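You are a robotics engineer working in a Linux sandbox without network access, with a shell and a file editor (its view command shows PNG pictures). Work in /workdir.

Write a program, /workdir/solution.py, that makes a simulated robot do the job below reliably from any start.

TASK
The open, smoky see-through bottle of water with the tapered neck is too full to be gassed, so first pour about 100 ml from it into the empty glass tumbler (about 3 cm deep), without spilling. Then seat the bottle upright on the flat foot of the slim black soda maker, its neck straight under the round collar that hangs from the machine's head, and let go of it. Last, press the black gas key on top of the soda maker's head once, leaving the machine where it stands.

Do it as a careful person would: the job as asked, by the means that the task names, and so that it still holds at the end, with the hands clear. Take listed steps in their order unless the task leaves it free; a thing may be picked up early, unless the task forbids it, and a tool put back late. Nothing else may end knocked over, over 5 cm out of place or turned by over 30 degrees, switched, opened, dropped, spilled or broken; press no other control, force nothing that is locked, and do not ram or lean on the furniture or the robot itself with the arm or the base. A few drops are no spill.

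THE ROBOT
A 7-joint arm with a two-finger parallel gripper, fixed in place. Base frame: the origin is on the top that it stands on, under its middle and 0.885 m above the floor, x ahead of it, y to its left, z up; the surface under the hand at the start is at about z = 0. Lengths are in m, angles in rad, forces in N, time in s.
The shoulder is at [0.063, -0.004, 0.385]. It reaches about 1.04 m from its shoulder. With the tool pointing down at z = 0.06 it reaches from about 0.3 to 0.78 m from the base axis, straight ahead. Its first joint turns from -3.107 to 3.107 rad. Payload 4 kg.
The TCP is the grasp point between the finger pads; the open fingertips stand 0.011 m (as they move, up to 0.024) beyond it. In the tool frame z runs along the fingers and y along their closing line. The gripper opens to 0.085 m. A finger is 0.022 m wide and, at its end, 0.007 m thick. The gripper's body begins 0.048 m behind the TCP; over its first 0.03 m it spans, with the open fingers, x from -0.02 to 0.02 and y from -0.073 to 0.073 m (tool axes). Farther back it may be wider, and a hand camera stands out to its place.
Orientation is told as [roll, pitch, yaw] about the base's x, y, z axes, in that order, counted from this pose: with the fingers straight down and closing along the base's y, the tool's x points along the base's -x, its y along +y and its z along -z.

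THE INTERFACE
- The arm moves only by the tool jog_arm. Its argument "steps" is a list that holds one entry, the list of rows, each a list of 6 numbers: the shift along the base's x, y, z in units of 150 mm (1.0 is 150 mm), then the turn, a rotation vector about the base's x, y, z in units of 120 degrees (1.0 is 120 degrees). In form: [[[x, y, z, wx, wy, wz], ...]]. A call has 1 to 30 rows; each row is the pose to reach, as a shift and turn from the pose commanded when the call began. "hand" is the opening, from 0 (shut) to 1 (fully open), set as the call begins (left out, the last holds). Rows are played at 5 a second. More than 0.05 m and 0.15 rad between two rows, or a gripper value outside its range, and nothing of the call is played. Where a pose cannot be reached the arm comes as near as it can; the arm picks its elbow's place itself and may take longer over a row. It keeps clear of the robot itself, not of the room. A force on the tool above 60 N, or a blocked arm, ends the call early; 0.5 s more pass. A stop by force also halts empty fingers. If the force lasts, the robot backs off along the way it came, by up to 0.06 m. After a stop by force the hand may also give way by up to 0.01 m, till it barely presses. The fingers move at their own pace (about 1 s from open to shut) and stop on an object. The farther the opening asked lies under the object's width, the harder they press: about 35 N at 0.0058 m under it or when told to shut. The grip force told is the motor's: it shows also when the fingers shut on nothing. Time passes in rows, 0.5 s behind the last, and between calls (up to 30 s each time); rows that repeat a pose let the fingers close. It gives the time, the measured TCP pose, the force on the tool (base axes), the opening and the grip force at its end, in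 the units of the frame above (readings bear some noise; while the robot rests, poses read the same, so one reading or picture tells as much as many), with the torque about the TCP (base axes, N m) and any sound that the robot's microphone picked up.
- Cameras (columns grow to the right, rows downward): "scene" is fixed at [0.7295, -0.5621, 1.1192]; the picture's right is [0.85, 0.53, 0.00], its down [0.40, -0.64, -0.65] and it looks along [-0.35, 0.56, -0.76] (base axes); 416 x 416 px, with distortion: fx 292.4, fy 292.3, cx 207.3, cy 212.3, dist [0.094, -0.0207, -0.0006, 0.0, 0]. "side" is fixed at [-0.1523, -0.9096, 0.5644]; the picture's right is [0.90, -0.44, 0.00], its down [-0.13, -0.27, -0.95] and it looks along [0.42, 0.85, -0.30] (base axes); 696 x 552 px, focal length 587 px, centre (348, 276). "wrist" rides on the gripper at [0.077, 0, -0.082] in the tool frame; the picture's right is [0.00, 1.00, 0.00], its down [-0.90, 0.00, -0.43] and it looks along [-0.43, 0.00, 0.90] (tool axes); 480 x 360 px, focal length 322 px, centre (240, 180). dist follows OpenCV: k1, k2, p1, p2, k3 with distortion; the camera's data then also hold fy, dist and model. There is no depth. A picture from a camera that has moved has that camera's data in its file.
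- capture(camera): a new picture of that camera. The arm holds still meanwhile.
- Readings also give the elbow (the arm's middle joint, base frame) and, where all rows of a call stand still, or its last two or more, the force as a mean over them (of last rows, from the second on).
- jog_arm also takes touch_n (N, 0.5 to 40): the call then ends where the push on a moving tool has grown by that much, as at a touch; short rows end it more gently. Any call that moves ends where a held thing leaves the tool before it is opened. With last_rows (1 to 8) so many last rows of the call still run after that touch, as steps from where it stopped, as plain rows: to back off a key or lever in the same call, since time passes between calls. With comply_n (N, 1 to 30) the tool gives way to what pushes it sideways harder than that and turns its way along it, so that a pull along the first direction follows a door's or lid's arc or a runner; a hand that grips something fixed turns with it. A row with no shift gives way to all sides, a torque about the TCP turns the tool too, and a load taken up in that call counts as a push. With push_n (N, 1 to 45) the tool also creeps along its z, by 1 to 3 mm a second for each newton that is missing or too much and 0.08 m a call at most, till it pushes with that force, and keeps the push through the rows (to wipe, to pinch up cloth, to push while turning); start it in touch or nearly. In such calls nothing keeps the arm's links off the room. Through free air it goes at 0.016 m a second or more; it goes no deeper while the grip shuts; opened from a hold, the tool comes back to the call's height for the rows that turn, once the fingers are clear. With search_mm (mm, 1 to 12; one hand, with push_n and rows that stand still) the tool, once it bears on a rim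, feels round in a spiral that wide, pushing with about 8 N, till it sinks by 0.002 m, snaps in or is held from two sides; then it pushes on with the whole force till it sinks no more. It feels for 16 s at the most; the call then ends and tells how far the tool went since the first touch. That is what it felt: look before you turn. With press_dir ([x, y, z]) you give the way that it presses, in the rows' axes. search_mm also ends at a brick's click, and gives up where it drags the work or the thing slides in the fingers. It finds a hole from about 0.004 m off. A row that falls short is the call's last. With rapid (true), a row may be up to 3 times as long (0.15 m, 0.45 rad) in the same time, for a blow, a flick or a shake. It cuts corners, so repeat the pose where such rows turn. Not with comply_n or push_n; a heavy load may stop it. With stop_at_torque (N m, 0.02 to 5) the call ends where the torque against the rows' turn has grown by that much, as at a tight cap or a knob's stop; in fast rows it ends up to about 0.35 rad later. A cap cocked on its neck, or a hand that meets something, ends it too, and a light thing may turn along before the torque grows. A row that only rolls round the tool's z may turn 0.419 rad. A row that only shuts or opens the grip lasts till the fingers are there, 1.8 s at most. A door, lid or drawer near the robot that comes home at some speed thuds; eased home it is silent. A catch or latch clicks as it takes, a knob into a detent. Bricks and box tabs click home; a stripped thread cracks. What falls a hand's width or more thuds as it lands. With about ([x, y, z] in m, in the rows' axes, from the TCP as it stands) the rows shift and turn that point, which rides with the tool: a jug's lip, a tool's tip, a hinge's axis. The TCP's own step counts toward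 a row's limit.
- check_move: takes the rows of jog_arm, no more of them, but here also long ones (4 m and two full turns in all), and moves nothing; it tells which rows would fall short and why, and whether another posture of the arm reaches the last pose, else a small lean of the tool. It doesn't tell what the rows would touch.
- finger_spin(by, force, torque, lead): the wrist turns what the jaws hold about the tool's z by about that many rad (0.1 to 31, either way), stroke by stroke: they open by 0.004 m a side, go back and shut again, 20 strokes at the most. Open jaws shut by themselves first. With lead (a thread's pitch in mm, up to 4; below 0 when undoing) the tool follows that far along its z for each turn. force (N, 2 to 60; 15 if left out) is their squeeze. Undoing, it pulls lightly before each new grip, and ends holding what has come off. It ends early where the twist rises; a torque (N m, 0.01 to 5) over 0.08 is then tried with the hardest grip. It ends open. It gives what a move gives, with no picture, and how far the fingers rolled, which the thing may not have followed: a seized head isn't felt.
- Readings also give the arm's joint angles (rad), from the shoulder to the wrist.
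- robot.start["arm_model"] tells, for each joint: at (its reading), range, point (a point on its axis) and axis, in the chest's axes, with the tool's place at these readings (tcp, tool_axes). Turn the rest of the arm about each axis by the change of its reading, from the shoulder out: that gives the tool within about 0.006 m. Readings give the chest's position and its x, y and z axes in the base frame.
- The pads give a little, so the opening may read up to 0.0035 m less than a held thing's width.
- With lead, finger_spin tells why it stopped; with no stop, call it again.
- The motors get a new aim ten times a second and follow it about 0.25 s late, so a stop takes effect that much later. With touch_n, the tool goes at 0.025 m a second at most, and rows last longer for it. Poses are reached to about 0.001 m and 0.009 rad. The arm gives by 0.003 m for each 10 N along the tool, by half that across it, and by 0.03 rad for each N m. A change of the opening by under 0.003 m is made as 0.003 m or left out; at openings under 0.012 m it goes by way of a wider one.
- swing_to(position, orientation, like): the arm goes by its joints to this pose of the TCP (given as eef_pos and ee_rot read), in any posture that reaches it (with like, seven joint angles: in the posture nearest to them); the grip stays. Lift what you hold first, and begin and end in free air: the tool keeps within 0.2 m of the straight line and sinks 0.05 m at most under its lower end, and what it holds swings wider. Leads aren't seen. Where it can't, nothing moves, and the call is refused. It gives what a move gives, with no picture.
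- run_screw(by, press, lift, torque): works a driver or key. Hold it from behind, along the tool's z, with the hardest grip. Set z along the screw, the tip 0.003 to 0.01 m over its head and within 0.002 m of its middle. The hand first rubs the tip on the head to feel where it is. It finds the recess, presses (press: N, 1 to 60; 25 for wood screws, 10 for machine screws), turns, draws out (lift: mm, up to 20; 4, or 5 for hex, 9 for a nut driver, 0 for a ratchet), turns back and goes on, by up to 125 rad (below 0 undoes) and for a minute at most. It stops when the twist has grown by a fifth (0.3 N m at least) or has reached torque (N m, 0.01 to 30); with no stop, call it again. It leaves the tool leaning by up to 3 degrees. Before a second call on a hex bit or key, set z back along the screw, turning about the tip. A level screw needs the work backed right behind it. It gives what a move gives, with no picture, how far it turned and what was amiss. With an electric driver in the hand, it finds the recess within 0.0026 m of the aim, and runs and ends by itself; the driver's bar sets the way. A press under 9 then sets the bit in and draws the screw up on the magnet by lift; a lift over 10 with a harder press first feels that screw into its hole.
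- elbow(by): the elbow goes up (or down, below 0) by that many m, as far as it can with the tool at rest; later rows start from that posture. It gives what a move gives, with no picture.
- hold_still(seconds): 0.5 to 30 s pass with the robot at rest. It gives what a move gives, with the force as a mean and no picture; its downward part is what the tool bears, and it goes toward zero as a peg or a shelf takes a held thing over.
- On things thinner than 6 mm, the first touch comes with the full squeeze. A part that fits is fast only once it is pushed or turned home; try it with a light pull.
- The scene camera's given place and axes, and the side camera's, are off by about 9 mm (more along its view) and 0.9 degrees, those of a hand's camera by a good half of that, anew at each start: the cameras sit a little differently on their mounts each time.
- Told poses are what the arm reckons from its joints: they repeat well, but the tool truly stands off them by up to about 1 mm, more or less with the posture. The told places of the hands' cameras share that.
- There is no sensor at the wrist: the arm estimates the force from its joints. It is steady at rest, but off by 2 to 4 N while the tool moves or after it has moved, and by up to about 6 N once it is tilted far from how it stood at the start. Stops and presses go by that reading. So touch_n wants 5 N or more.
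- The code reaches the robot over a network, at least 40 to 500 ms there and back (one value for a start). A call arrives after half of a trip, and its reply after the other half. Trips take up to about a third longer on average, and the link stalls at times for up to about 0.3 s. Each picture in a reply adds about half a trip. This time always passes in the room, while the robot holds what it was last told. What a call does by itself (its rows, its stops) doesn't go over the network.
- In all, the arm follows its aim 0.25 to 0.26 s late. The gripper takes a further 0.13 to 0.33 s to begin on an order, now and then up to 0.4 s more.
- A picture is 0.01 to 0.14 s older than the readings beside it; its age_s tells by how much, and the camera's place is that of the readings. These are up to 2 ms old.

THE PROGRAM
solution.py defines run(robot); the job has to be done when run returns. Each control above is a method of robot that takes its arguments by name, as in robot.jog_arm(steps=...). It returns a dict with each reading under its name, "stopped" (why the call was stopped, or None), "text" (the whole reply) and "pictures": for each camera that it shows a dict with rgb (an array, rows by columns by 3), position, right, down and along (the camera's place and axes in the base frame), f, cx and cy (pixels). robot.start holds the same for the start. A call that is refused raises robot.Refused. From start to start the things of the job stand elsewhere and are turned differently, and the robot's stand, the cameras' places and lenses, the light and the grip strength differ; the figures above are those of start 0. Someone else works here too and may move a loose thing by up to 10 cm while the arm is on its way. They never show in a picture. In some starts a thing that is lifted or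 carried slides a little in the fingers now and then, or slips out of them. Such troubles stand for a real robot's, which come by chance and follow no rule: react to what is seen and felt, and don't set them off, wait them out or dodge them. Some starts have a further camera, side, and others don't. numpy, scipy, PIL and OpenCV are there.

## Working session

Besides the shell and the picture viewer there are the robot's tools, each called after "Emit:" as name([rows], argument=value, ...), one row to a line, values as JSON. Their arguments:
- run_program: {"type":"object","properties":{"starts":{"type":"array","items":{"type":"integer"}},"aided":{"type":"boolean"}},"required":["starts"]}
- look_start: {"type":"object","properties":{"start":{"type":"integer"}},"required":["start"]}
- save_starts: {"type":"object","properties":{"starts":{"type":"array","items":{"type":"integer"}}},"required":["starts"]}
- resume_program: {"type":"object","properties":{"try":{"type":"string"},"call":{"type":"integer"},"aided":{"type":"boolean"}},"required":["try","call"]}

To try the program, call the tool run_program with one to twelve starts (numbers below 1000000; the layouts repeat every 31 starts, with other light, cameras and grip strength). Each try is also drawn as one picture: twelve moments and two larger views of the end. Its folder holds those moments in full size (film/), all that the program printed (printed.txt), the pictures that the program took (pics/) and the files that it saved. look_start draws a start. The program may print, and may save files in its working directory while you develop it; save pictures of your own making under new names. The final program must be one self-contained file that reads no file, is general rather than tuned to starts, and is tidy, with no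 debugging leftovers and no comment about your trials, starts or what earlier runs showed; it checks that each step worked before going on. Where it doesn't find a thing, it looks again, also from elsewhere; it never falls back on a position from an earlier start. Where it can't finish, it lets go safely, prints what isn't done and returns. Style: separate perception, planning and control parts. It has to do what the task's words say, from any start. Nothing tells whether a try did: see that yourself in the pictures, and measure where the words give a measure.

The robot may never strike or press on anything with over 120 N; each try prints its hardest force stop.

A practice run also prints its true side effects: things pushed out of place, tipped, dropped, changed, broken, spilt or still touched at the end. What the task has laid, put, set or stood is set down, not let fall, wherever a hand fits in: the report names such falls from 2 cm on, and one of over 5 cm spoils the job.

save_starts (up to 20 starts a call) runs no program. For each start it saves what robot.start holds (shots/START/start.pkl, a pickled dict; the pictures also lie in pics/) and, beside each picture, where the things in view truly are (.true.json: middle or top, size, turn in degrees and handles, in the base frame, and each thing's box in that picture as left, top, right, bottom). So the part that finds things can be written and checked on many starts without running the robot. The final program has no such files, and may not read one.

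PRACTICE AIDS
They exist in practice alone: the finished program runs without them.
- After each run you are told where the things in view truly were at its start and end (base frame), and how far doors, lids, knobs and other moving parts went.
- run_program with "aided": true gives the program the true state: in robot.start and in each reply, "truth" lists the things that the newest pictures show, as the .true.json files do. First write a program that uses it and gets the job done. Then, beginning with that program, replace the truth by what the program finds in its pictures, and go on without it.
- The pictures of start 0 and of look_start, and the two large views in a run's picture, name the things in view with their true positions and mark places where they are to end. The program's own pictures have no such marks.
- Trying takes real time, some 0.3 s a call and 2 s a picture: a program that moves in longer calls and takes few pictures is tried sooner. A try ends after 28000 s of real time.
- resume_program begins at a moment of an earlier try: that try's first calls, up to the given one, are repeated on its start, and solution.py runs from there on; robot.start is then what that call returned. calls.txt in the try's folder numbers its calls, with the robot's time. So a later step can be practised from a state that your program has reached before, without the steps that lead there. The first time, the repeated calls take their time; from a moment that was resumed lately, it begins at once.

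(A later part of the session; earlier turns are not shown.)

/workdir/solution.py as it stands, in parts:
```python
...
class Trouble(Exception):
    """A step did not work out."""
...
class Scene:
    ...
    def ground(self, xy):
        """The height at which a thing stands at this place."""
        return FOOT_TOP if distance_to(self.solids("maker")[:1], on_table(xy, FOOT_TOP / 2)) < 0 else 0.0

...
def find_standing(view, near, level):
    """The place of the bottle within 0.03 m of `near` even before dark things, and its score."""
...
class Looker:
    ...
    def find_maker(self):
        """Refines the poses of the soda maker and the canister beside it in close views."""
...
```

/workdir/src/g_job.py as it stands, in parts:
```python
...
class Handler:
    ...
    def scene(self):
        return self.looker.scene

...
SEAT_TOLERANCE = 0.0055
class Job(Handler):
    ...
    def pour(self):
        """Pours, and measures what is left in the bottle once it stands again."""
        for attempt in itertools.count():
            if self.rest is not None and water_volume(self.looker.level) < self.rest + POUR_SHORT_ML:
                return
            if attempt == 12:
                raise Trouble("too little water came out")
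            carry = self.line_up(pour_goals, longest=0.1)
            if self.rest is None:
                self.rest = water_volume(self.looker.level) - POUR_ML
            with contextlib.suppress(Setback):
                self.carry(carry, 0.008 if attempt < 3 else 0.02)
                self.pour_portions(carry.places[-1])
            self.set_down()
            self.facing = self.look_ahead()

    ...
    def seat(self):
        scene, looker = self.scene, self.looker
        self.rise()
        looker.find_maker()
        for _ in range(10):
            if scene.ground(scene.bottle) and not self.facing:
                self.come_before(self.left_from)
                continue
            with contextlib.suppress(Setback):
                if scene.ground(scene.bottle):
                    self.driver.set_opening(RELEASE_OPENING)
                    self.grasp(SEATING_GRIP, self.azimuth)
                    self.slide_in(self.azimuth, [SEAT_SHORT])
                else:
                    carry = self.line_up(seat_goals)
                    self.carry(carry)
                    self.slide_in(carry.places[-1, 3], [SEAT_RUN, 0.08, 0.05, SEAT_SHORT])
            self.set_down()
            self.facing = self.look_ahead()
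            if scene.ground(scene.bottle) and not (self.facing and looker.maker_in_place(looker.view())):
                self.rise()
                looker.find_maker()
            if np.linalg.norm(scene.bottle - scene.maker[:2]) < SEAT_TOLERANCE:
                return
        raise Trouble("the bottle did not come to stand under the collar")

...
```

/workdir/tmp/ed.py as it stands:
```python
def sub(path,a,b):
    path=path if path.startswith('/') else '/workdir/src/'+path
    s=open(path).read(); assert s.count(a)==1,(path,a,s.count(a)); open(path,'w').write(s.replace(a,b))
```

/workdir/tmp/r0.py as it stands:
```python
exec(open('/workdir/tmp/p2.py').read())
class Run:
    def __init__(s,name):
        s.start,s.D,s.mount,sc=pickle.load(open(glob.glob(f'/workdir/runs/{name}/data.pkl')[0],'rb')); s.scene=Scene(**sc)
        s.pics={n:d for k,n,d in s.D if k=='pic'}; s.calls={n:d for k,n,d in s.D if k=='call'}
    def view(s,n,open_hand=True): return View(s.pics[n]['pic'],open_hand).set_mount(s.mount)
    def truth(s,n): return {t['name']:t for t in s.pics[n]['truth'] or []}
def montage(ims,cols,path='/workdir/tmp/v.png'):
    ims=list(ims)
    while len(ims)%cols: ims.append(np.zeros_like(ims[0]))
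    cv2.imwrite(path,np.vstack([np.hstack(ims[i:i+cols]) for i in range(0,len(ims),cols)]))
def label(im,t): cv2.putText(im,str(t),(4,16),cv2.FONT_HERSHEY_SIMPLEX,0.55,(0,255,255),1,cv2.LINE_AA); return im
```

```bash
cd /workdir && cat src/c_see.py src/c_see2.py
```

```text
# ---------------------------------------------------------------------------
# Perception
# ---------------------------------------------------------------------------

def sample(image, uv):
    """The image's values at pixel places of any shape."""
    flat = np.clip(np.nan_to_num(uv.reshape(-1, 2)), -9, 9999).astype(np.float32)
    padded = np.vstack([flat, np.zeros((-len(flat) % 1000 or 1000, 2), np.float32)]).reshape(-1, 1000, 2)
    values = cv2.remap(image, padded, None, cv2.INTER_LINEAR, borderMode=cv2.BORDER_REPLICATE)
    return values.ravel()[:len(flat)].reshape(uv.shape[:-1])


def blur(image, sigma):
    return cv2.GaussianBlur(np.asarray(image, np.float32), (0, 0), sigma)


class View:
    """A picture with its camera; `mount` corrects the camera's told place and axes."""

    def __init__(self, picture, open_hand=True):
        self.rgb = blur(picture["rgb"], 0.6)
        self.grey = self.rgb.mean(2) + 8.0
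        self.told_eye = np.array(picture["position"], float)
        self.told_axes = turn(rotvec_of(np.column_stack([picture[k] for k in ("right", "down", "along")])))
        self.focal = np.array([picture["f"], picture.get("fy", picture["f"])])
        self.centre = np.array([picture["cx"], picture["cy"]]) - 0.5
        self.dist = picture.get("dist", np.zeros(5))
        self.clear = np.zeros(self.grey.shape, np.float32)
        self.clear[3:-3, 3:-3] = 1
        if open_hand:
            height, width = self.grey.shape
            self.clear[int(0.6 * height):, :int(0.32 * width)] = 0
            self.clear[int(0.6 * height):, int(0.68 * width):] = 0
        self.logs = {}
        self.set_mount(np.zeros(6))

    def set_mount(self, mount):
        self.eye = self.told_eye + self.told_axes @ mount[:3]
        self.axes = self.told_axes @ turn(mount[3:])
        return self

    def relative_to(self, origin, axes):
        """The same view in another frame."""
        other = copy.copy(self)
        other.eye, other.axes = (self.eye - origin) @ axes, axes.T @ self.axes
        return other

    def log_colours(self, sigma):
        if sigma not in self.logs:
            self.logs[sigma] = cv2.split(np.log(blur(self.rgb, sigma) + 8.0))
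        return self.logs[sigma]

    def project(self, points):
        local = (points - self.eye) @ self.axes
        xy = np.clip(local[..., :2] / np.maximum(local[..., 2:], 1e-4), -1.6, 1.6)
        if np.any(self.dist):
            square = (xy ** 2).sum(-1, keepdims=True)
            xy = xy * (1 + square * (self.dist[0] + square * self.dist[1]))
        return xy * self.focal + self.centre

    def on_plane(self, uv, z=0.0):
        """Where pixels of a camera without distortion lie on a level plane."""
        rays = np.c_[(uv - self.centre) / self.focal, np.ones(len(uv))] @ self.axes.T
        return self.eye + rays * (z - self.eye[2]) / rays[:, 2:]

    def shows(self, points, solids=()):
        """Which points lie in the picture, behind neither the fingers nor one of the solids."""
        shown = (sample(self.clear, self.project(points)) > 0.99) & ((points - self.eye) @ self.axes[:, 2] > 0.02)
        if len(solids) and shown.any():
            share = np.linspace(0.02, 0.98, 50)[:, None, None]
            shown[shown] = (distance_to(solids, self.eye + share * (points[shown] - self.eye)) > 0.003).all(0)
        return shown


def table_grid(step, z=0.0):
    """Points of a level plane over all that the arm can reach, rows along y."""
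    x, y = np.meshgrid(np.arange(-0.7, 1.25, step), np.arange(-1.15, 1.15, step))
    return np.dstack([x, y, np.full(x.shape, z)])


def match_edges(view, points, normals, reach, line=False, image=None):
    """Looks across an outline for steps from dark to light, or for a thin dark line.

    Gives the pixel found for each point, the outline's normal there and the contrast.
    """
    uv = view.project(points)
    across = unit(view.project(points + 1e-4 * normals) - uv)
    along = across[:, ::-1] * [1, -1]
    steps = np.arange(-reach - 2, reach + 2.1, 0.5)
    spots = uv[:, None] + steps[:, None] * across[:, None]
    image = view.grey if image is None else image
    profile = sum(sample(image, spots + side * along[:, None]) for side in (-1, 0, 1)) / 3
    if line:
        response = np.minimum(profile[:, :-8], profile[:, 8:]) - profile[:, 4:-4]
        response = ndimage.gaussian_filter1d(response, 1.0, axis=1)
    else:
        response = profile[:, 6:-2] - profile[:, 2:-6]
    steps, rows = steps[4:-4], np.arange(len(uv))
    best = np.clip((response * np.exp(-0.5 * (steps / reach) ** 2)).argmax(1), 1, len(steps) - 2)
    before, peak, after = (response[rows, best + k] for k in (-1, 0, 1))
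    shift = steps[best] + 0.5 * np.clip(0.5 * (before - after) / np.minimum(before - 2 * peak + after, -1e-6), -1, 1)
    contrast = np.where(peak >= 0.9 * np.maximum(before, after), peak / profile[rows, best + 4], 0.0)
    return uv + shift[:, None] * across, across, contrast


# Outlines. Each takes poses (n, 2 or 3) and the camera's place, and gives points
# (n, m, 3), their outward normals and which of them are on the outline from there.

def sight_normals(points, tangents, outward, eye):
    normals = unit(np.cross(tangents, points - eye))
    return normals * np.sign((normals * outward).sum(-1, keepdims=True))


def circle_outline(poses, eye, radius, z, degrees):
    """Part of a level circle; 0 degrees is the side toward the camera."""
    toward = np.arctan2(eye[1] - poses[:, 1:2], eye[0] - poses[:, :1])
    outward = heading(toward + rad(degrees))
    points = np.c_[poses[:, :2], np.broadcast_to(z, len(poses))][:, None] + np.reshape(radius, (-1, 1, 1)) * outward
    return points, sight_normals(points, np.cross(UP, outward), outward, eye), np.ones(outward.shape[:2], bool)


def side_outline(poses, eye, z, radius, slope):
    """The two flanks of an upright round thing."""
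    z, radius, slope = (np.tile(v, 2) for v in np.broadcast_arrays(z, radius, slope))
    dx, dy = eye[0] - poses[:, :1], eye[1] - poses[:, 1:2]
    cosine = (radius + slope * (eye[2] - z)) / np.hypot(dx, dy)
    outward = heading(np.arctan2(dy, dx) + np.repeat([1, -1], len(z) // 2) * np.arccos(np.clip(cosine, -1, 1)))
    points = np.c_[poses[:, :2], np.zeros(len(poses))][:, None] + radius[:, None] * outward + z[:, None] * UP
    return points, unit(outward - slope[:, None] * UP), np.abs(cosine) < 0.9


def box_outline(poses, eye, x, y, z, rounding, sides, count=10):
    """The level edges of a rounded box that bound it in the picture, on the named sides."""
    points, tangents, outward = [], [], []
    share = np.linspace(0.08, 0.92, count)
    local_eye = (eye - on_table(poses[0])) @ turn(poses[0, 2] * UP)
    for side in sides:
        axis, sign = {"front": (0, -1), "back": (0, 1), "right": (1, -1), "left": (1, 1)}[side]
        face, span = (x, y)[axis][(sign + 1) // 2], (y, x)[axis]
        edge = np.empty((count, 3))
        edge[:, axis], edge[:, 1 - axis] = face - sign * rounding, span[0] + share * np.ptp(span)
        edge[:, 2] = z[0] + rounding if sign * (local_eye[axis] - face) > 0 else z[1] - rounding
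        points.append(edge)
        tangents.append(np.tile(np.eye(3)[1 - axis], (count, 1)))
        outward.append(np.tile(sign * np.eye(3)[axis], (count, 1)))
    spin = turn(poses[:, 2:] * UP).transpose(0, 2, 1)
    points = np.vstack(points) @ spin + np.c_[poses[:, :2], np.zeros(len(poses))][:, None]
    normals = sight_normals(points, np.vstack(tangents) @ spin, np.vstack(outward) @ spin, eye)
    return points + rounding * normals, normals, np.ones(points.shape[:2], bool)


def joined(*outlines):
    return tuple(np.concatenate(parts, 1) for parts in zip(*outlines))


def bottle_outline(poses, eye):
    """Low down, the water's edge shows more than the faint wall around it."""
    z = np.r_[np.linspace(0.01, 0.13, 10), np.linspace(0.144, 0.184, 5), np.linspace(0.196, 0.217, 4)]
    radius = bottle_radius(z) - np.interp(z, [0.0, 0.13, 0.2], [BOTTLE_WALL, 0.0007, 0.0003])
    return joined(side_outline(poses, eye, z, radius, bottle_slope(z)),
                  circle_outline(poses, eye, BODY_RADIUS - BOTTLE_WALL, BOTTLE_WALL, np.linspace(-60, 60, 7)),
                  circle_outline(poses, eye, NECK_RADIUS, BOTTLE_HEIGHT, np.linspace(125, 235, 5)))


def tumbler_outline(poses, eye):
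    """The rim, a thin dark line; from low down and far off only its two ends show."""
    degrees = np.arange(0, 360, 6)
    points, normals, _ = circle_outline(poses, eye, RIM_RADIUS, TUMBLER_HEIGHT - 0.001, degrees)
    plain = (unit(eye - points)[..., 2] > 0.55) | (np.linalg.norm(eye - points, axis=-1) < 0.17)
    return points, normals, plain | (np.abs(np.sin(rad(degrees))) > 0.6)


def canister_outline(poses, eye):
    return joined(side_outline(poses, eye, np.linspace(0.01, 0.19, 10), CANISTER_RADIUS - 0.0005, 0.0),
                  circle_outline(poses, eye, CANISTER_RADIUS, 0.0, np.linspace(-60, 60, 9)),
                  circle_outline(poses, eye, CANISTER_RADIUS + 0.0005, CANISTER_HEIGHT, np.linspace(120, 240, 9)))


def soda_maker_outline(poses, eye):
    return joined(box_outline(poses, eye, (-0.0583, 0.04), (-0.049, 0.049), (0.0, FOOT_TOP), 0.005,
                              ("front", "left", "right"), 14),
                  box_outline(poses, eye, (-0.025, 0.07), (-0.0286, 0.0286), (0.29, 0.335), 0.008, ("left", "right")))


def outline_scores(views, outline, poses, width, solids=()):
    """How much darker than its surroundings the thing would be at each of the poses, from 0 to 1."""
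    total, count = np.zeros(len(poses)), np.zeros(len(poses))
    for view in views:
        light = np.log(blur(view.grey, 1.0))
        for part in np.array_split(np.arange(len(poses)), len(poses) // 4000 + 1):
            points, normals, used = outline(poses[part], view.eye)
            used &= view.shows(points, solids)
            step = (sample(light, view.project(points + width * normals))
                    - sample(light, view.project(points - width * normals)))
            total[part] += (np.clip(step / 0.5, -1, 1) * used).sum(1)
            count[part] += used.sum(1)
    return total / (count + 0.4 * points.shape[1])


def fit_outline(views, outline, pose, solids=(), line=False, reaches=(10, 5, 3, 2)):
    """Refines a pose on the edges in the views. Also gives the share of the outline that was found."""
    start, spread = np.array(pose, float), np.array([0.02, 0.02, 0.1])[:len(pose)]
    pose = start

    def misses(guess):
        gaps = [((view.project(outline(guess[None], view.eye)[0][0, used]) - found) * across).sum(1)
                for view, used, found, across in matches]
        return np.concatenate(gaps + [0.3 * (guess - start) / spread])

    for reach in reaches:
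        matches, expected = [], 0
        for view in views:
            points, normals, used = (part[0] for part in outline(pose[None], view.eye))
            used = np.flatnonzero(used & view.shows(points, solids))
            if len(used):
                found, across, contrast = match_edges(view, points[used], normals[used], reach, line)
                good = contrast > 0.05
                matches.append((view, used[good], found[good], across[good]))
                expected += len(used)
        fit = least_squares(misses, pose, loss="cauchy", f_scale=max(0.5, reach / 5), x_scale=spread)
        pose = fit.x
    return pose, (np.abs(fit.fun[:-len(pose)]) < 1.2).sum() / max(expected, 15)


# The hand camera's mount.

FINGER_EDGES = [((-0.006, 0.0427, 0.0105), (0.004, 0.0427, 0.0105), (0, -1, 0)),
                ((-0.011, 0.0427, -0.018), (-0.011, 0.0427, 0.002), (0, -1, 0)),
                ((0.0095, 0.0435, 0.0075), (0.0095, 0.0475, 0.0075), (1, 0, 1))]


def finger_view(pictures):
    """The mean of the pictures, in which only the open fingers stay sharp, as a view in the tool's frame."""
    axes = turn([0.0, -CAMERA_DIP, 0.0]) @ turn([0.0, 0.0, np.pi / 2])
    view = View(dict(pictures[0], rgb=np.mean([picture["rgb"] for picture in pictures], 0),
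                     position=CAMERA_PLACE, right=axes[:, 0], down=axes[:, 1], along=axes[:, 2]))
    view.grey = np.maximum(view.rgb[..., 0] - view.rgb[..., 2], 0) + 20
    points, normals = [], []
    for mirror in ([1, 1, 1], [1, -1, 1]):
        for a, b, outward in np.array(FINGER_EDGES) * mirror:
            points.append(np.linspace(a, b, 6))
            normals.append(sight_normals(points[-1], b - a, outward, view.eye))
    return view, np.vstack(points), np.vstack(normals)


def table_picture(view, grid):
    """The table's grain as seen from straight above, and where the view shows it."""
    uv = view.project(grid)
    wooden = (view.rgb[..., 0] - view.rgb[..., 2] > 0.4 * view.grey) & (view.grey > 60)
    shown = view.shows(grid) & (sample(np.float32(wooden), uv) > 0.5) & (np.linalg.norm(grid - view.eye, axis=2) < 1)
    light = sample(np.log(view.grey), uv)
    grain = np.clip(128 + 600 * (blur(light, 0.8) - blur(light, 6)), 0, 255)
    return np.uint8(grain), cv2.erode(np.uint8(shown), np.ones((15, 15)))


def table_tracks(views, gate, levels, step=0.002):
    """Pixels that show the same spot of the table in two views."""
    grid = table_grid(step)
    pictures, tracks = [table_picture(view, grid) for view in views], []
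    flow = dict(winSize=(21, 21), maxLevel=levels)
    for (one, (a, shown_a)), (other, (b, shown_b)) in itertools.combinations(zip(views, pictures), 2):
        both = shown_a & shown_b
        spots = cv2.goodFeaturesToTrack(a, 40, 0.08, 10, mask=both, blockSize=9) if both.sum() > 500 else None
        if spots is None:
            continue
        there, found, _ = cv2.calcOpticalFlowPyrLK(a, b, spots, None, **flow)
        back, found_back, _ = cv2.calcOpticalFlowPyrLK(b, a, there, None, **flow)
        good = ((found & found_back > 0) & (np.linalg.norm(back - spots, axis=2) < 0.3)
                & (np.linalg.norm(there - spots, axis=2) < gate))[:, 0]
        if good.sum() > 3:
            places = [grid[0, 0] + step * np.c_[uv[good, 0], np.zeros(good.sum())] for uv in (spots, there)]
            tracks.append((one, one.project(places[0]), other, other.project(places[1])))
    return tracks


def calibrate_mount(pictures, mount=None):
    """How the hand's camera truly sits, from the table's grain and the open fingers' edges."""
    views = [View(picture) for picture in pictures]
    fingers, points, normals = finger_view(pictures)
    spread = np.repeat([0.005, 0.008], 3)

    def misses(guess):
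        for view in views + [fingers]:
            view.set_mount(guess)
        gaps = [(one.on_plane(a) - other.on_plane(b))[:, :2].ravel() / 0.0008 for one, a, other, b in tracks]
        edges = ((fingers.project(points) - found) * across).sum(1) * (contrast > 0.15) / (0.25 * reach)
        return np.concatenate(gaps + [edges, guess / spread])

    stages = [(14, 2, 40), (4, 1, 10), (2, 0, 3)] if mount is None else [(3, 0, 5), (2, 0, 3)]
    mount = np.zeros(6) if mount is None else mount
    for gate, levels, reach in stages:
        for view in views + [fingers]:
            view.set_mount(mount)
        tracks = table_tracks(views, gate, levels)
        found, across, contrast = match_edges(fingers, points, normals, reach)
        for loss in ("soft_l1", "cauchy"):
            mount = least_squares(misses, mount, loss=loss, x_scale=spread).x
    return mount


# The bottle close up: its see-through wall shows as a faint, sharp edge against anything,
# and its water as bluer than what lies around it.

def colour_steps(view, points, normals, sigma, shifts=(0.0,)):
    """The change of the logarithm of each colour outward across an outline, and so many pixels beyond it."""
    uv = view.project(points)
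    across = unit(view.project(points + 1e-4 * normals) - uv)
    return [np.stack([sample(channel, uv + (shift + 1.5 * sigma) * across)
                      - sample(channel, uv + (shift - 1.5 * sigma) * across)
                      for channel in view.log_colours(sigma)], -1) for shift in shifts]


def mean_shown(view, values, points, used):
    used = used & view.shows(points)
    return (values * used).sum(1) / (used.sum(1) + 0.1 * used.shape[1])


def glass_scores(view, outline, sigma, contrast, strictness):
    """How much there is an edge of that contrast on each outline, and none just outside of it."""
    points, normals, used = outline
    millimetre = 0.001 * view.focal[0] / np.linalg.norm(points.mean((0, 1)) - view.eye)
    shifts = np.r_[0.0, 3.3 * sigma + millimetre * np.arange(3)]
    edge, *beyond = np.linalg.norm(colour_steps(view, points, normals, sigma, shifts), axis=-1)
    values = np.minimum(edge / contrast, 1) - strictness * np.minimum(np.max(beyond, 0) / 0.15, 1)
    return mean_shown(view, values, points, used)


def water_scores(view, outline, sigma):
    """How much each outline bounds water."""
    points, normals, used = outline
    steps, = colour_steps(view, points, normals, sigma)
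    warmer = np.clip((steps[..., 0] - steps[..., 2]) / 0.15, -0.3, 1)
    return mean_shown(view, (warmer + np.minimum(np.linalg.norm(steps, axis=-1) / 0.3, 1)) / 2, points, used)


def glass_outline(eyes, lowest):
    """The flanks and the shoulder of the bottle in its own frame, for each place of the camera in that frame."""
    body = np.linspace(lowest, SHOULDER_HEIGHT - 0.001, int((SHOULDER_HEIGHT - lowest) / 0.009) + 5)
    z = np.r_[body, np.linspace(SHOULDER_HEIGHT + 0.001, 0.187, 12), np.linspace(0.193, 0.219, 6)]
    flanks = side_outline(np.zeros((len(eyes), 2)), eyes.T[..., None], z, bottle_radius(z) - 0.0002, bottle_slope(z))
    share = np.linspace(0.15, 0.85, 5)[:, None]
    outward = np.hstack([unit((flanks[0][:, k - 1, None] * (1 - share) + flanks[0][:, k, None] * share) * [1, 1, 0])
                         for k in (len(body), len(body) + len(z))])
    shoulder = SHOULDER_HEIGHT * UP + (BODY_RADIUS - 0.0002) * outward
    return joined(flanks, (shoulder, sight_normals(shoulder, np.cross(UP, outward), outward, eyes[:, None]),
                           np.ones(outward.shape[:2], bool)))


def shore_scores(view, places, levels, sigma, sides=(180, 0)):
    """How much the water's far (180) and near (0) shore show at these places and levels."""
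    return np.mean([water_scores(view, circle_outline(places, view.eye, bottle_radius(levels) - BOTTLE_WALL, levels,
                                                      side + np.linspace(-60, 60, 27)), sigma) for side in sides], 0)


def best_guess(scores, guesses, step, sigmas):
    """Climbs from a grid of guesses to the best score, on ever sharper pictures."""
    rng = np.random.default_rng(0)
    for sigma, keep, size in zip(sigmas, (60, 40, 20, 10), (1.0, 0.7, 0.4, 0.25)):
        best = guesses[np.argsort(-scores(guesses, sigma))[:keep]]
        guesses = np.vstack([best, np.repeat(best, 30, 0) + rng.normal(0, size * np.array(step), (30 * keep, len(step)))])
    final = scores(guesses, sigmas[-1])
    return guesses[np.argmax(final)], final.max()


def find_standing(view, near, level):
    """The place of the bottle within 0.03 m of `near` even before dark things, or None. The level may be None."""
    def shores(places, sigma):
        return shore_scores(view, places, np.full(len(places), level), sigma)

    def scores(places, sigma):
        bases = np.c_[places, np.zeros(len(places))]
        points, normals, used = glass_outline(view.eye - bases, 0.06)
        inner = BODY_RADIUS - BOTTLE_WALL
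        flanks = side_outline(places, view.eye, np.linspace(0.008, 0.07, 10), inner, 0.0)
        bottom = circle_outline(places, view.eye, inner, 0.0035, np.linspace(-65, 65, 14))
        return (glass_scores(view, (points + bases[:, None], normals, used), sigma, 0.1, 0.75)
                + water_scores(view, flanks, sigma) + water_scores(view, bottom, sigma)
                + (0.0 if level is None else shores(places, sigma))) / 4

    shifts = np.arange(-0.03, 0.0301, 0.0015)
    place, score = best_guess(scores, near + np.array(list(itertools.product(shifts, shifts))), [0.001, 0.001],
                              (2.0, 1.5, 1.0, 1.0))
    if level is None:
        level = water_level([(view, place)])
        return None if level is None else find_standing(view, place, level)
    return place if score > 0.36 and shores(place[None], 1.0)[0] > 0.45 else None


def find_held(view, height, level):
    """How the bottle has shifted (ahead, left, up, lean ahead, lean left) at the TCP, and the score of that.

    The view's frame is that of the bottle as it is thought to be held. For a tilted bottle the level is None.
    """
    def scores(shifts, sigma):
        axes = turn(np.c_[-shifts[:, 4], shifts[:, 3], np.zeros(len(shifts))])
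        bases, back = shifts[:, :3] + height * (UP - axes[:, :, 2]), axes.transpose(0, 2, 1)
        points, normals, used = glass_outline(((view.eye - bases)[:, None] @ axes)[:, 0], 0.106)
        score = glass_scores(view, (points @ back + bases[:, None], normals @ back, used), sigma, 0.2, 0.5)
        if level is not None:
            surface = bases + level * axes[:, :, 2]
            score += 0.35 * shore_scores(view, surface, surface[:, 2], sigma, sides=(180,))
        unmoved = np.exp(-0.5 * ((shifts / [0.003, 0.002, 0.002, 0.03, 0.01]) ** 2).sum(1))
        return score + 0.04 * unmoved - 0.02 * ((shifts / [0.015, 0.001, 0.03, 0.12, 0.01]) ** 2).sum(1)

    shifts = itertools.product(np.arange(-0.018, 0.0241, 0.003), [0.0], np.arange(-0.039, 0.0091, 0.0015),
                               np.arange(-0.32, 0.321, 0.02), [0.0])
    return best_guess(scores, np.array(list(shifts)), [0.001, 0.0005, 0.001, 0.012, 0.005], (3.0, 2.0, 1.2, 1.2))


def water_level(sightings, sides=(180, 0)):
    """The water's level from views of the upright bottle, each with the bottle's place; None if unclear."""
    levels = np.arange(0.045, 0.19, 0.00025)
    scores = np.mean([shore_scores(view, np.tile(xy, (len(levels), 1)), levels, 1.2, sides)
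                      for view, xy in sightings], 0)
    scores = ndimage.gaussian_filter1d(scores, 1.5)
    best = np.argmax(scores)
    rival = scores[np.abs(levels - levels[best]) > 0.005].max()
    return levels[best] if scores[best] > max(0.38, 1.25 * rival) else None


def rim_missing(view, place, solids, base, axes):
    """Whether the tumbler's rim fails to show within 0.008 m of its place, beside a bottle with that base and axes."""
    points, _, used = (part[0] for part in tumbler_outline(place[None], view.eye))
    x, y, z = ((view.eye + np.linspace(0, 1, 60)[:, None, None] * (points - view.eye) - base) @ axes).T
    used &= view.shows(points, solids) & ~((np.hypot(x, y) < bottle_radius(z) + 0.0015) & (z < BOTTLE_HEIGHT)).any(1)
    if used.sum() < 8:
        return False
    shifts = np.array(list(itertools.product(np.arange(-0.008, 0.0081, 0.001), repeat=2)))
    points, normals, _ = (part[:, used] for part in tumbler_outline(place + shifts, view.eye))
    light = np.log(view.grey)
    inside, *line, outside = (sample(light, view.project(points + across * normals))
                              for across in (-0.003, -0.0005, 0.0, 0.0005, 0.003))
    score = np.clip((np.minimum(inside, outside) - np.min(line, 0)) / 0.2, 0, 1).mean(1).max()
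    return score < np.interp(used.sum(), [8, 24], [0.75, 0.55])
```

```bash
cd /workdir && cat src/c_see3.py; cat tmp/log.py; cat tmp/B.py; cat tmp/ed.py
```

```text
# Finding the things anywhere on the table.

# Level patches of the drinks station, as (height, x span, y span, weight): dark tops weigh
# more than zero, and the free room about them, through which the table or floor shows, less.
STATION_PATCHES = [(0.41, (-0.11, 0.13), (0.085, 0.31), 2.0), (0.41, (-0.2, -0.15), (0.0, 0.3), -0.5),
                   (0.41, (0.16, 0.2), (0.08, 0.45), -1.0), (0.41, (-0.1, 0.1), (-0.22, -0.16), -0.5),
                   (0.34, (-0.02, 0.11), (-0.02, 0.02), 1.0), (0.34, (-0.33, -0.13), (0.49, 0.64), 1.0),
                   (0.22, (-0.025, 0.035), (-0.14, -0.08), 1.0), (0.22, (-0.03, 0.08), (-0.2, -0.175), -0.7),
                   (0.0, (-0.05, 0.0), (-0.035, 0.035), 1.0), (0.0, (-0.03, 0.04), (-0.14, -0.08), 1.0),
                   (0.0, (-0.3, -0.1), (-0.18, 0.04), -1.5)]
CANISTER_BAY = (0.005, -0.111, 0.0)


def darkness_maps(views, z, step):
    """Per view, how dark a level plane looks, from -1 (like the table) to 1; NaN where unseen."""
    grid, bright = table_grid(step, z), np.percentile([view.rgb[..., 0] for view in views], 80)
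    return np.array([np.where(view.shows(grid), sample(np.clip((0.5 - view.rgb[..., 0] / bright) / 0.15, -1, 1),
                                                       view.project(grid)), np.nan) for view in views])


def station_outline(poses, eye):
    """The soda maker with its neighbours, the canister and the ice maker's lid."""
    bay = poses[:, :2] + (turn(poses[:, 2:] * UP) @ CANISTER_BAY)[:, :2]
    return joined(soda_maker_outline(poses, eye), canister_outline(bay, eye),
                  box_outline(poses, eye, (-0.1215, 0.1375), (0.072, 0.325), (0.41, 0.41), 0.0, ("front", "right", "back")))


def find_station(views, step=0.01):
    """The rough pose of the soda maker among its neighbours, or None."""
    layers, margin = {}, 80
    for z in {patch[0] for patch in STATION_PATCHES}:
        maps = darkness_maps(views, z, step)
        layers[z] = np.pad(np.float32(np.nansum(maps, 0) / (np.isfinite(maps).sum(0) + 0.3)), margin)
    grid, peaks = table_grid(step), []
    rows, columns = grid.shape[:2]
    for yaw in np.arange(-np.pi, np.pi, rad(4)):
        score = np.zeros((rows, columns), np.float32)
        for z, x, y, weight in STATION_PATCHES:
            probes = list(itertools.product(np.linspace(*x, 3), np.linspace(*y, 4), [0.0]))
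            for dx, dy, _ in np.rint(placed(probes, (0.0, 0.0, yaw)) / step).astype(int) + margin:
                score += weight / len(probes) * layers[z][dy:dy + rows, dx:dx + columns]
        peaks.append((score.max(), *grid.reshape(-1, 3)[score.argmax(), :2], yaw))
    fits = []
    while peaks and len(fits) < 4:
        pose = np.array(max(peaks)[1:])
        peaks = [peak for peak in peaks if abs(wrap(peak[3] - pose[2])) > 0.15]
        for width, spread in ((0.012, [0.012, 0.012, 0.04]), (0.005, [0.004, 0.004, 0.013])):
            poses = pose + np.array(list(itertools.product(range(-3, 4), repeat=3))) * spread
            scores = outline_scores(views, station_outline, poses, width)
            pose = poses[np.argmax(scores)]
        fits.append((scores.max(), *pose))
    score, *pose = max(fits)
    return fit_outline(views, station_outline, pose, reaches=(4, 3, 2))[0] if score > 0.33 else None


def search_near(views, outline, pose, solids, distance):
    """The best fit of a dark thing within that distance of a pose, and the share of its outline found."""
    shifts = np.arange(-distance, distance + 0.001, 0.007)
    poses = pose + np.array(list(itertools.product(*[shifts, shifts, rad(np.arange(-20, 21, 5))][:len(pose)])))
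    poses = poses[np.argsort(-outline_scores(views, outline, poses, 0.007))[:30]]
    return fit_outline(views, outline, poses[np.argmax(outline_scores(views, outline, poses, 0.007, solids))], solids)


def open_places(grid, solids, radius):
    """Where on the table a thing of this radius can stand within the arm's reach."""
    spots = grid * [1, 1, 0] + 0.01 * UP
    return (distance_to(list(solids) + STAND_SOLIDS, spots) > radius) & (np.linalg.norm(spots, axis=-1) < 0.9)


def best_places(places, scores, least, count=3):
    """The places with the highest scores that lie well apart."""
    chosen = []
    for k in np.argsort(-scores)[:2000]:
        if scores[k] > least and all(np.linalg.norm(places[k] - other) > 0.05 for other in chosen):
            chosen.append(places[k])
    return chosen[:count]


def bottle_candidates(views, solids, step=0.006):
    """Likely places of the bottle, the best first."""
    grid = table_grid(step)
    maps = np.concatenate([darkness_maps(views, z, step) for z in (0.03, 0.1)])
    dark = (np.nansum(maps, 0) > -0.4 * np.isfinite(maps).sum(0)) & open_places(grid, solids, BODY_RADIUS - 0.008)
    places = grid[dark][:, :2]
    if not len(places):
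        return []
    return best_places(places, outline_scores(views, bottle_outline, places, 0.007), 0.2)


def tumbler_candidates(views, solids, step=0.002):
    """Likely places of the tumbler, whose rim is a thin dark ring, the best first."""
    grid = table_grid(step, TUMBLER_HEIGHT - 0.001)
    offsets = np.rint(heading(rad(np.arange(0, 360, 7.5)))[:, :2] * RIM_RADIUS / step).astype(int).reshape(6, -1, 2)
    ridge, count = np.zeros(grid.shape[:2], np.float32), np.zeros(grid.shape[:2], np.float32)
    for view in views:
        size = 2 * int(1.0 / max(view.eye[2] - TUMBLER_HEIGHT, 0.2)) + 3
        closed = cv2.morphologyEx(view.grey, cv2.MORPH_CLOSE, np.ones((size, size)))
        shown = view.shows(grid) & (np.linalg.norm(grid - view.eye, axis=2) < 0.85)
        ridge += shown * sample(np.minimum((1 - view.grey / closed) / 0.25, 1), view.project(grid))
        count += shown
    ridge = ridge / np.maximum(count, 1)
    ridge = cv2.dilate(ridge, np.ones((2, 2))) - blur(ridge, 4)
    sectors = np.sort([np.mean([np.roll(ridge, (-dy, -dx), (0, 1)) for dx, dy in sector], 0) for sector in offsets], 0)
    free = open_places(grid, solids, TUMBLER_RADIUS - 0.008)
    return best_places(grid[free][:, :2], sectors[:5].mean(0)[free], 0.12)




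# ---- dev logging (not part of the final program)
import pickle, time, traceback, functools
_LOG = open("log.txt", "w")
_DATA = []
_STATE = dict(depth=0, clock=0.0, truth=None)
np.set_printoptions(precision=4, suppress=True, linewidth=200)


def _log(*a):
    print("%6.1f" % _STATE["clock"], "  " * _STATE["depth"], *a, file=_LOG, flush=True)


def _short(v):
    if isinstance(v, np.ndarray):
        return str(np.round(v, 4).tolist()) if v.size <= 7 else f"<{v.shape}>"
    if isinstance(v, (tuple, list)):
        return "(" + ", ".join(_short(x) for x in v[:4]) + ")"
    if isinstance(v, Grip):
        return "Grip(%.4f %.1f %.4f)" % (v.height, np.degrees(v.pitch), v.ahead)
    if isinstance(v, Goals):
        return "Goals(%d, %.1f)" % (len(v.places), (v.risks + v.costs).min())
    if isinstance(v, Carry):
        return f"Carry({'here ' if v.before is None else ''}{_short(v.places[0])}->{_short(v.places[-1])} cost {v.cost:.1f})"
    if isinstance(v, (float, np.floating)):
        return "%.4f" % v
    if callable(v):
        return getattr(v, "__name__", "?")
    if isinstance(v, (View, Job, Looker, Driver, Space, Scene)):
        return ""
    return str(v)[:80]


def _wrap(owner, name, enter=True):
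    f = owner[name] if isinstance(owner, dict) else getattr(owner, name)

    @functools.wraps(f)
    def g(*a, **k):
        args = " ".join(_short(x) for x in a if not isinstance(x, list)) + " " + " ".join(f"{n}={_short(x)}" for n, x in k.items())
        if enter:
            _log(">", name, args)
        _STATE["depth"] += 1
        t = time.process_time()
        try:
            r = f(*a, **k)
        except Exception as e:
            _STATE["depth"] -= 1
            _log("!", name, type(e).__name__, e)
            raise
        _STATE["depth"] -= 1
        if r is not None or not enter:
            _log("<", name, "" if enter else args, "=", _short(r), "cpu %.1f" % (time.process_time() - t))
        return r
    if isinstance(owner, dict):
        owner[name] = g
    else:
        setattr(owner, name, g)


for _c in (Job, Handler, Looker):
    for _n, _f in list(vars(_c).items()):
        if callable(_f) and not _n.startswith("__") and _n not in ("view", "held_view", "move", "move_checked", "standing_place", "check_tumbler", "forget_water"):
            _wrap(_c, _n, _n not in ("plan", "held_shift", "held_level", "check_grip", "locate_bottle", "locate_tumbler", "maker_in_place"))
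for _n in ("find_station", "water_level", "search_near", "fit_outline", "bottle_candidates", "tumbler_candidates", "calibrate_mount", "find_standing", "find_held", "rim_missing"):
    _wrap(globals(), _n, False)


def _truth(reply):
    t = reply.get("truth")
    if not t:
        return None
    return t


_call0, _picture0 = Driver._call, Driver.picture


def _call(self, control, **arguments):
    stop = _call0(self, control, **arguments)
    r = self.reading
    _STATE["clock"] = r["clock"]
    _STATE["calls"] = _STATE.get("calls", 0) + 1
    opts = {k: v for k, v in arguments.items() if k not in ("steps", "position", "orientation", "like")}
    _log(". #%d" % _STATE["calls"], "swing" if "like" in arguments else "rows %d" % len(arguments["steps"][0]) if "steps" in arguments else "", opts or "",
         "tcp", _short(self.tcp), "F", np.round(r["contact_force"], 1).tolist(), "op %.4f" % r["opening"], "STOP " + str(stop)[:90] if stop else "",
         "gf %.0f" % r["grip_force"], "HEARD " + str(r.get("heard")) if r.get("heard") else "")
    _DATA.append(("call", _STATE["calls"], {k: v for k, v in r.items() if k != "pictures"}))
    return stop


def _picture(self, camera="wrist"):
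    reply = self.robot.capture(camera=camera)
    _STATE["calls"] = _STATE.get("calls", 0) + 1
    pic = reply["pictures"][camera]
    truth = reply.get("truth")
    _DATA.append(("pic", _STATE["calls"], dict(pic=pic, tcp=self.tcp, axes=self.axes, truth=truth, camera=camera, grip=getattr(_STATE.get("job"), "grip", None).__dict__ if getattr(_STATE.get("job"), "grip", None) else None)))
    note = ""
    if truth:
        for t in (truth if isinstance(truth, list) else []):
            if t.get("name") in ("soda bottle", "tumbler"):
                note += f" {t['name']} {t.get('centre')} {t.get('tilt') or ''}"
    _log(". #%d picture" % _STATE["calls"], camera, note)
    return pic


Driver._call, Driver.picture = _call, _picture
_init0 = Job.__init__


def _init(self, robot):
    _init0(self, robot)
    _STATE["job"] = self


Job.__init__ = _init
_run0 = run


def run(robot):
    try:
        _run0(robot)
    except Exception:
        _log(traceback.format_exc())
        print(traceback.format_exc()[-400:])
    finally:
        job = _STATE.get("job")
        _log("scene", job.scene)
        pickle.dump((robot.start, _DATA, job.looker.mount, dict(vars(job.scene))), open("data.pkl", "wb"))
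"""brief summary of runs: events and perception errors against the truth"""
exec(open('/workdir/tmp/r0.py').read())
import re,os
for pat in sys.argv[1:]:
  for d in sorted(glob.glob('/workdir/runs/'+pat)):
    name=os.path.basename(d); R=Run(name); L=open(d+'/log.txt').read().split('\n')
    print('==',name,open(d+'/printed.txt').read().strip()[:300],'end %s'%L[-2][:7])
    n=None; errs=[]; lv=[]; grasps=0; minsc=[]; est=None; swings=0; hl=[]; HL=[]
    for line in L:
        m=re.search(r'#(\d+) picture',line)
        if m: n=int(m.group(1))
        swings+=' swing ' in line
        m=re.search(r'< (search_near bottle_outline|find_standing).*= \(\[ *([-0-9.]+), ([-0-9.]+)\], ([-0-9.]+)\)',line)
        if m: est=np.array([float(m.group(2)),float(m.group(3))]); how=m.group(1)[0]+m.group(4)[:4]
        if '< locate_bottle' in line:
            T=R.truth(n).get('soda bottle')
            if 'False' in line: print('  ',line[:7],'#%d bottle NOT located'%n,how,T and T['centre'])
            elif T:
                e=np.linalg.norm(est-T['centre'][:2])*1000; errs.append(e)
                if e>3.2: print('  ',line[:7],'#%d bottle err %.1f'%(n,e),how)
        m=re.search(r'< water_level .*= ([0-9.]+)',line)
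        if m and 'sides' in line: hl.append(float(m.group(1)))
        elif m and (not lv or abs(lv[-1]-float(m.group(1)))>0.004): lv.append(float(m.group(1)))
        elif m: lv[-1]=float(m.group(1))
        if '< held_level' in line and 'None' in line: print(line)
        if '> pour_portions' in line and hl: HL.append(hl); hl=[]
        m=re.search(r'< find_held +([0-9.]+) (\S+) += \(\[(.*)\], ([-0-9.]+)\)',line)
        if m:
            s=np.array(eval(m.group(3))); minsc.append(float(m.group(4))); p=R.pics[n]; g=Grip(**p['grip']); T=R.truth(n).get('soda bottle'); note=''
            if T:
                base,axes=g.frame(p['tcp'],p['axes']); ax=turn([-s[4],s[3],0]); c=s[:3]+g.height*(UP-ax[:,2])+0.111*ax[:,2]
                e=(c-(np.array(T['centre'])-base)@axes)*1000; dt=np.degrees(np.arccos(min(1,(axes@ax[:,2])[2])))-T['tilt']
                if np.abs(e).max()>3 or abs(dt)>3: note='ERR %s %.0fdeg'%(np.round(e,1),dt)
            if note or (np.abs(s[[0,2,3]])>[0.0025,0.0025,0.052]).any(): print('  ',line[:7],'#%d shift'%n,np.round(s[[0,2]]*1000,1),'%.1fdeg'%np.degrees(s[3]),m.group(4)[:4],note)
        grasps+='> grasp' in line
        if re.search(r'! (check_grip|grasp|look_at|_search|survey|move|tilt|line_up|find_maker)|rim_missing.*True|maker_in_place.*False|locate_tumbler.*False|Traceback',line) or ('STOP' in line and "'touch_n': 6.0" not in line) or ('HEARD' in line and 'touch_n\': 26' not in line): print('  ',re.sub(' +',' ',line)[:190])
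        if '> survey' in line and float(line[:7])>1: print('  ',line[:7],'survey again')
    T={}
    for k in sorted(R.pics):
        t=R.truth(k).get('tumbler')
        if t and 'tumbler' in T and t['centre']!=T['tumbler']['centre']: print('   #%d tumbler moved'%k,T['tumbler']['centre'],t['centre'])
        T.update(R.truth(k))
    fin=''
    if 'soda maker stand' in T: fin='seat off %.1f maker err %.1f'%(1000*np.linalg.norm(np.subtract(T['soda bottle']['centre'][:2],T['soda maker stand']['top'][:2])),1000*np.linalg.norm(R.scene.maker[:2]-T['soda maker stand']['top'][:2]))
    print('   levels',lv,'poured',[round(water_volume(lv[0])-water_volume(l)) for l in lv[1:]],'in hand',[[round((h[0]-x)*4072) for x in h[1:]] for h in HL+[hl]],'grasps',grasps,'swings',swings,'bottle err max %.1f'%max(errs or [0]),'held min %.2f'%min(minsc or [0]),fin)
def sub(path,a,b):
    path=path if path.startswith('/') else '/workdir/src/'+path
    s=open(path).read(); assert s.count(a)==1,(path,a,s.count(a)); open(path,'w').write(s.replace(a,b))
```

```bash
cd /workdir && cat > /tmp/e.py <<'EOF'
exec(open('/workdir/tmp/ed.py').read())
sub('/workdir/tmp/B.py','''        if '< locate_bottle' in line:''','''        m=re.search(r'< find_standing.*= \\[ *([-0-9.]+), ([-0-9.]+)\\]',line)
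        if m: est=np.array([float(m.group(1)),float(m.group(2))]); how='fs'
        if '< locate_bottle' in line:''')
sub('g_job.py','''        for _ in range(10):
            if scene.ground(scene.bottle) and not self.facing:
''','''        for attempt in itertools.count():
            if np.linalg.norm(scene.bottle - scene.maker[:2]) < SEAT_TOLERANCE:
                return
            if attempt == 10:
                raise Trouble("the bottle did not come to stand under the collar")
            if scene.ground(scene.bottle) and not self.facing:
''')
sub('g_job.py','''                looker.find_maker()
            if np.linalg.norm(scene.bottle - scene.maker[:2]) < SEAT_TOLERANCE:
                return
        raise Trouble("the bottle did not come to stand under the collar")
''','''                looker.find_maker()
''')
EOF
python /tmp/e.py && python build.py tmp/log.py && python -c "import ast;ast.parse(open('solution.py').read())" && python -m pyflakes solution.py | head; cat tmp/r0.py
```

```text
exec(open('/workdir/tmp/p2.py').read())
class Run:
    def __init__(s,name):
        s.start,s.D,s.mount,sc=pickle.load(open(glob.glob(f'/workdir/runs/{name}/data.pkl')[0],'rb')); s.scene=Scene(**sc)
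        s.pics={n:d for k,n,d in s.D if k=='pic'}; s.calls={n:d for k,n,d in s.D if k=='call'}
    def view(s,n,open_hand=True): return View(s.pics[n]['pic'],open_hand).set_mount(s.mount)
    def truth(s,n): return {t['name']:t for t in s.pics[n]['truth'] or []}
def montage(ims,cols,path='/workdir/tmp/v.png'):
    ims=list(ims)
    while len(ims)%cols: ims.append(np.zeros_like(ims[0]))
    cv2.imwrite(path,np.vstack([np.hstack(ims[i:i+cols]) for i in range(0,len(ims),cols)]))
def label(im,t): cv2.putText(im,str(t),(4,16),cv2.FONT_HERSHEY_SIMPLEX,0.55,(0,255,255),1,cv2.LINE_AA); return im
python3.13: No module named pyflakes
```

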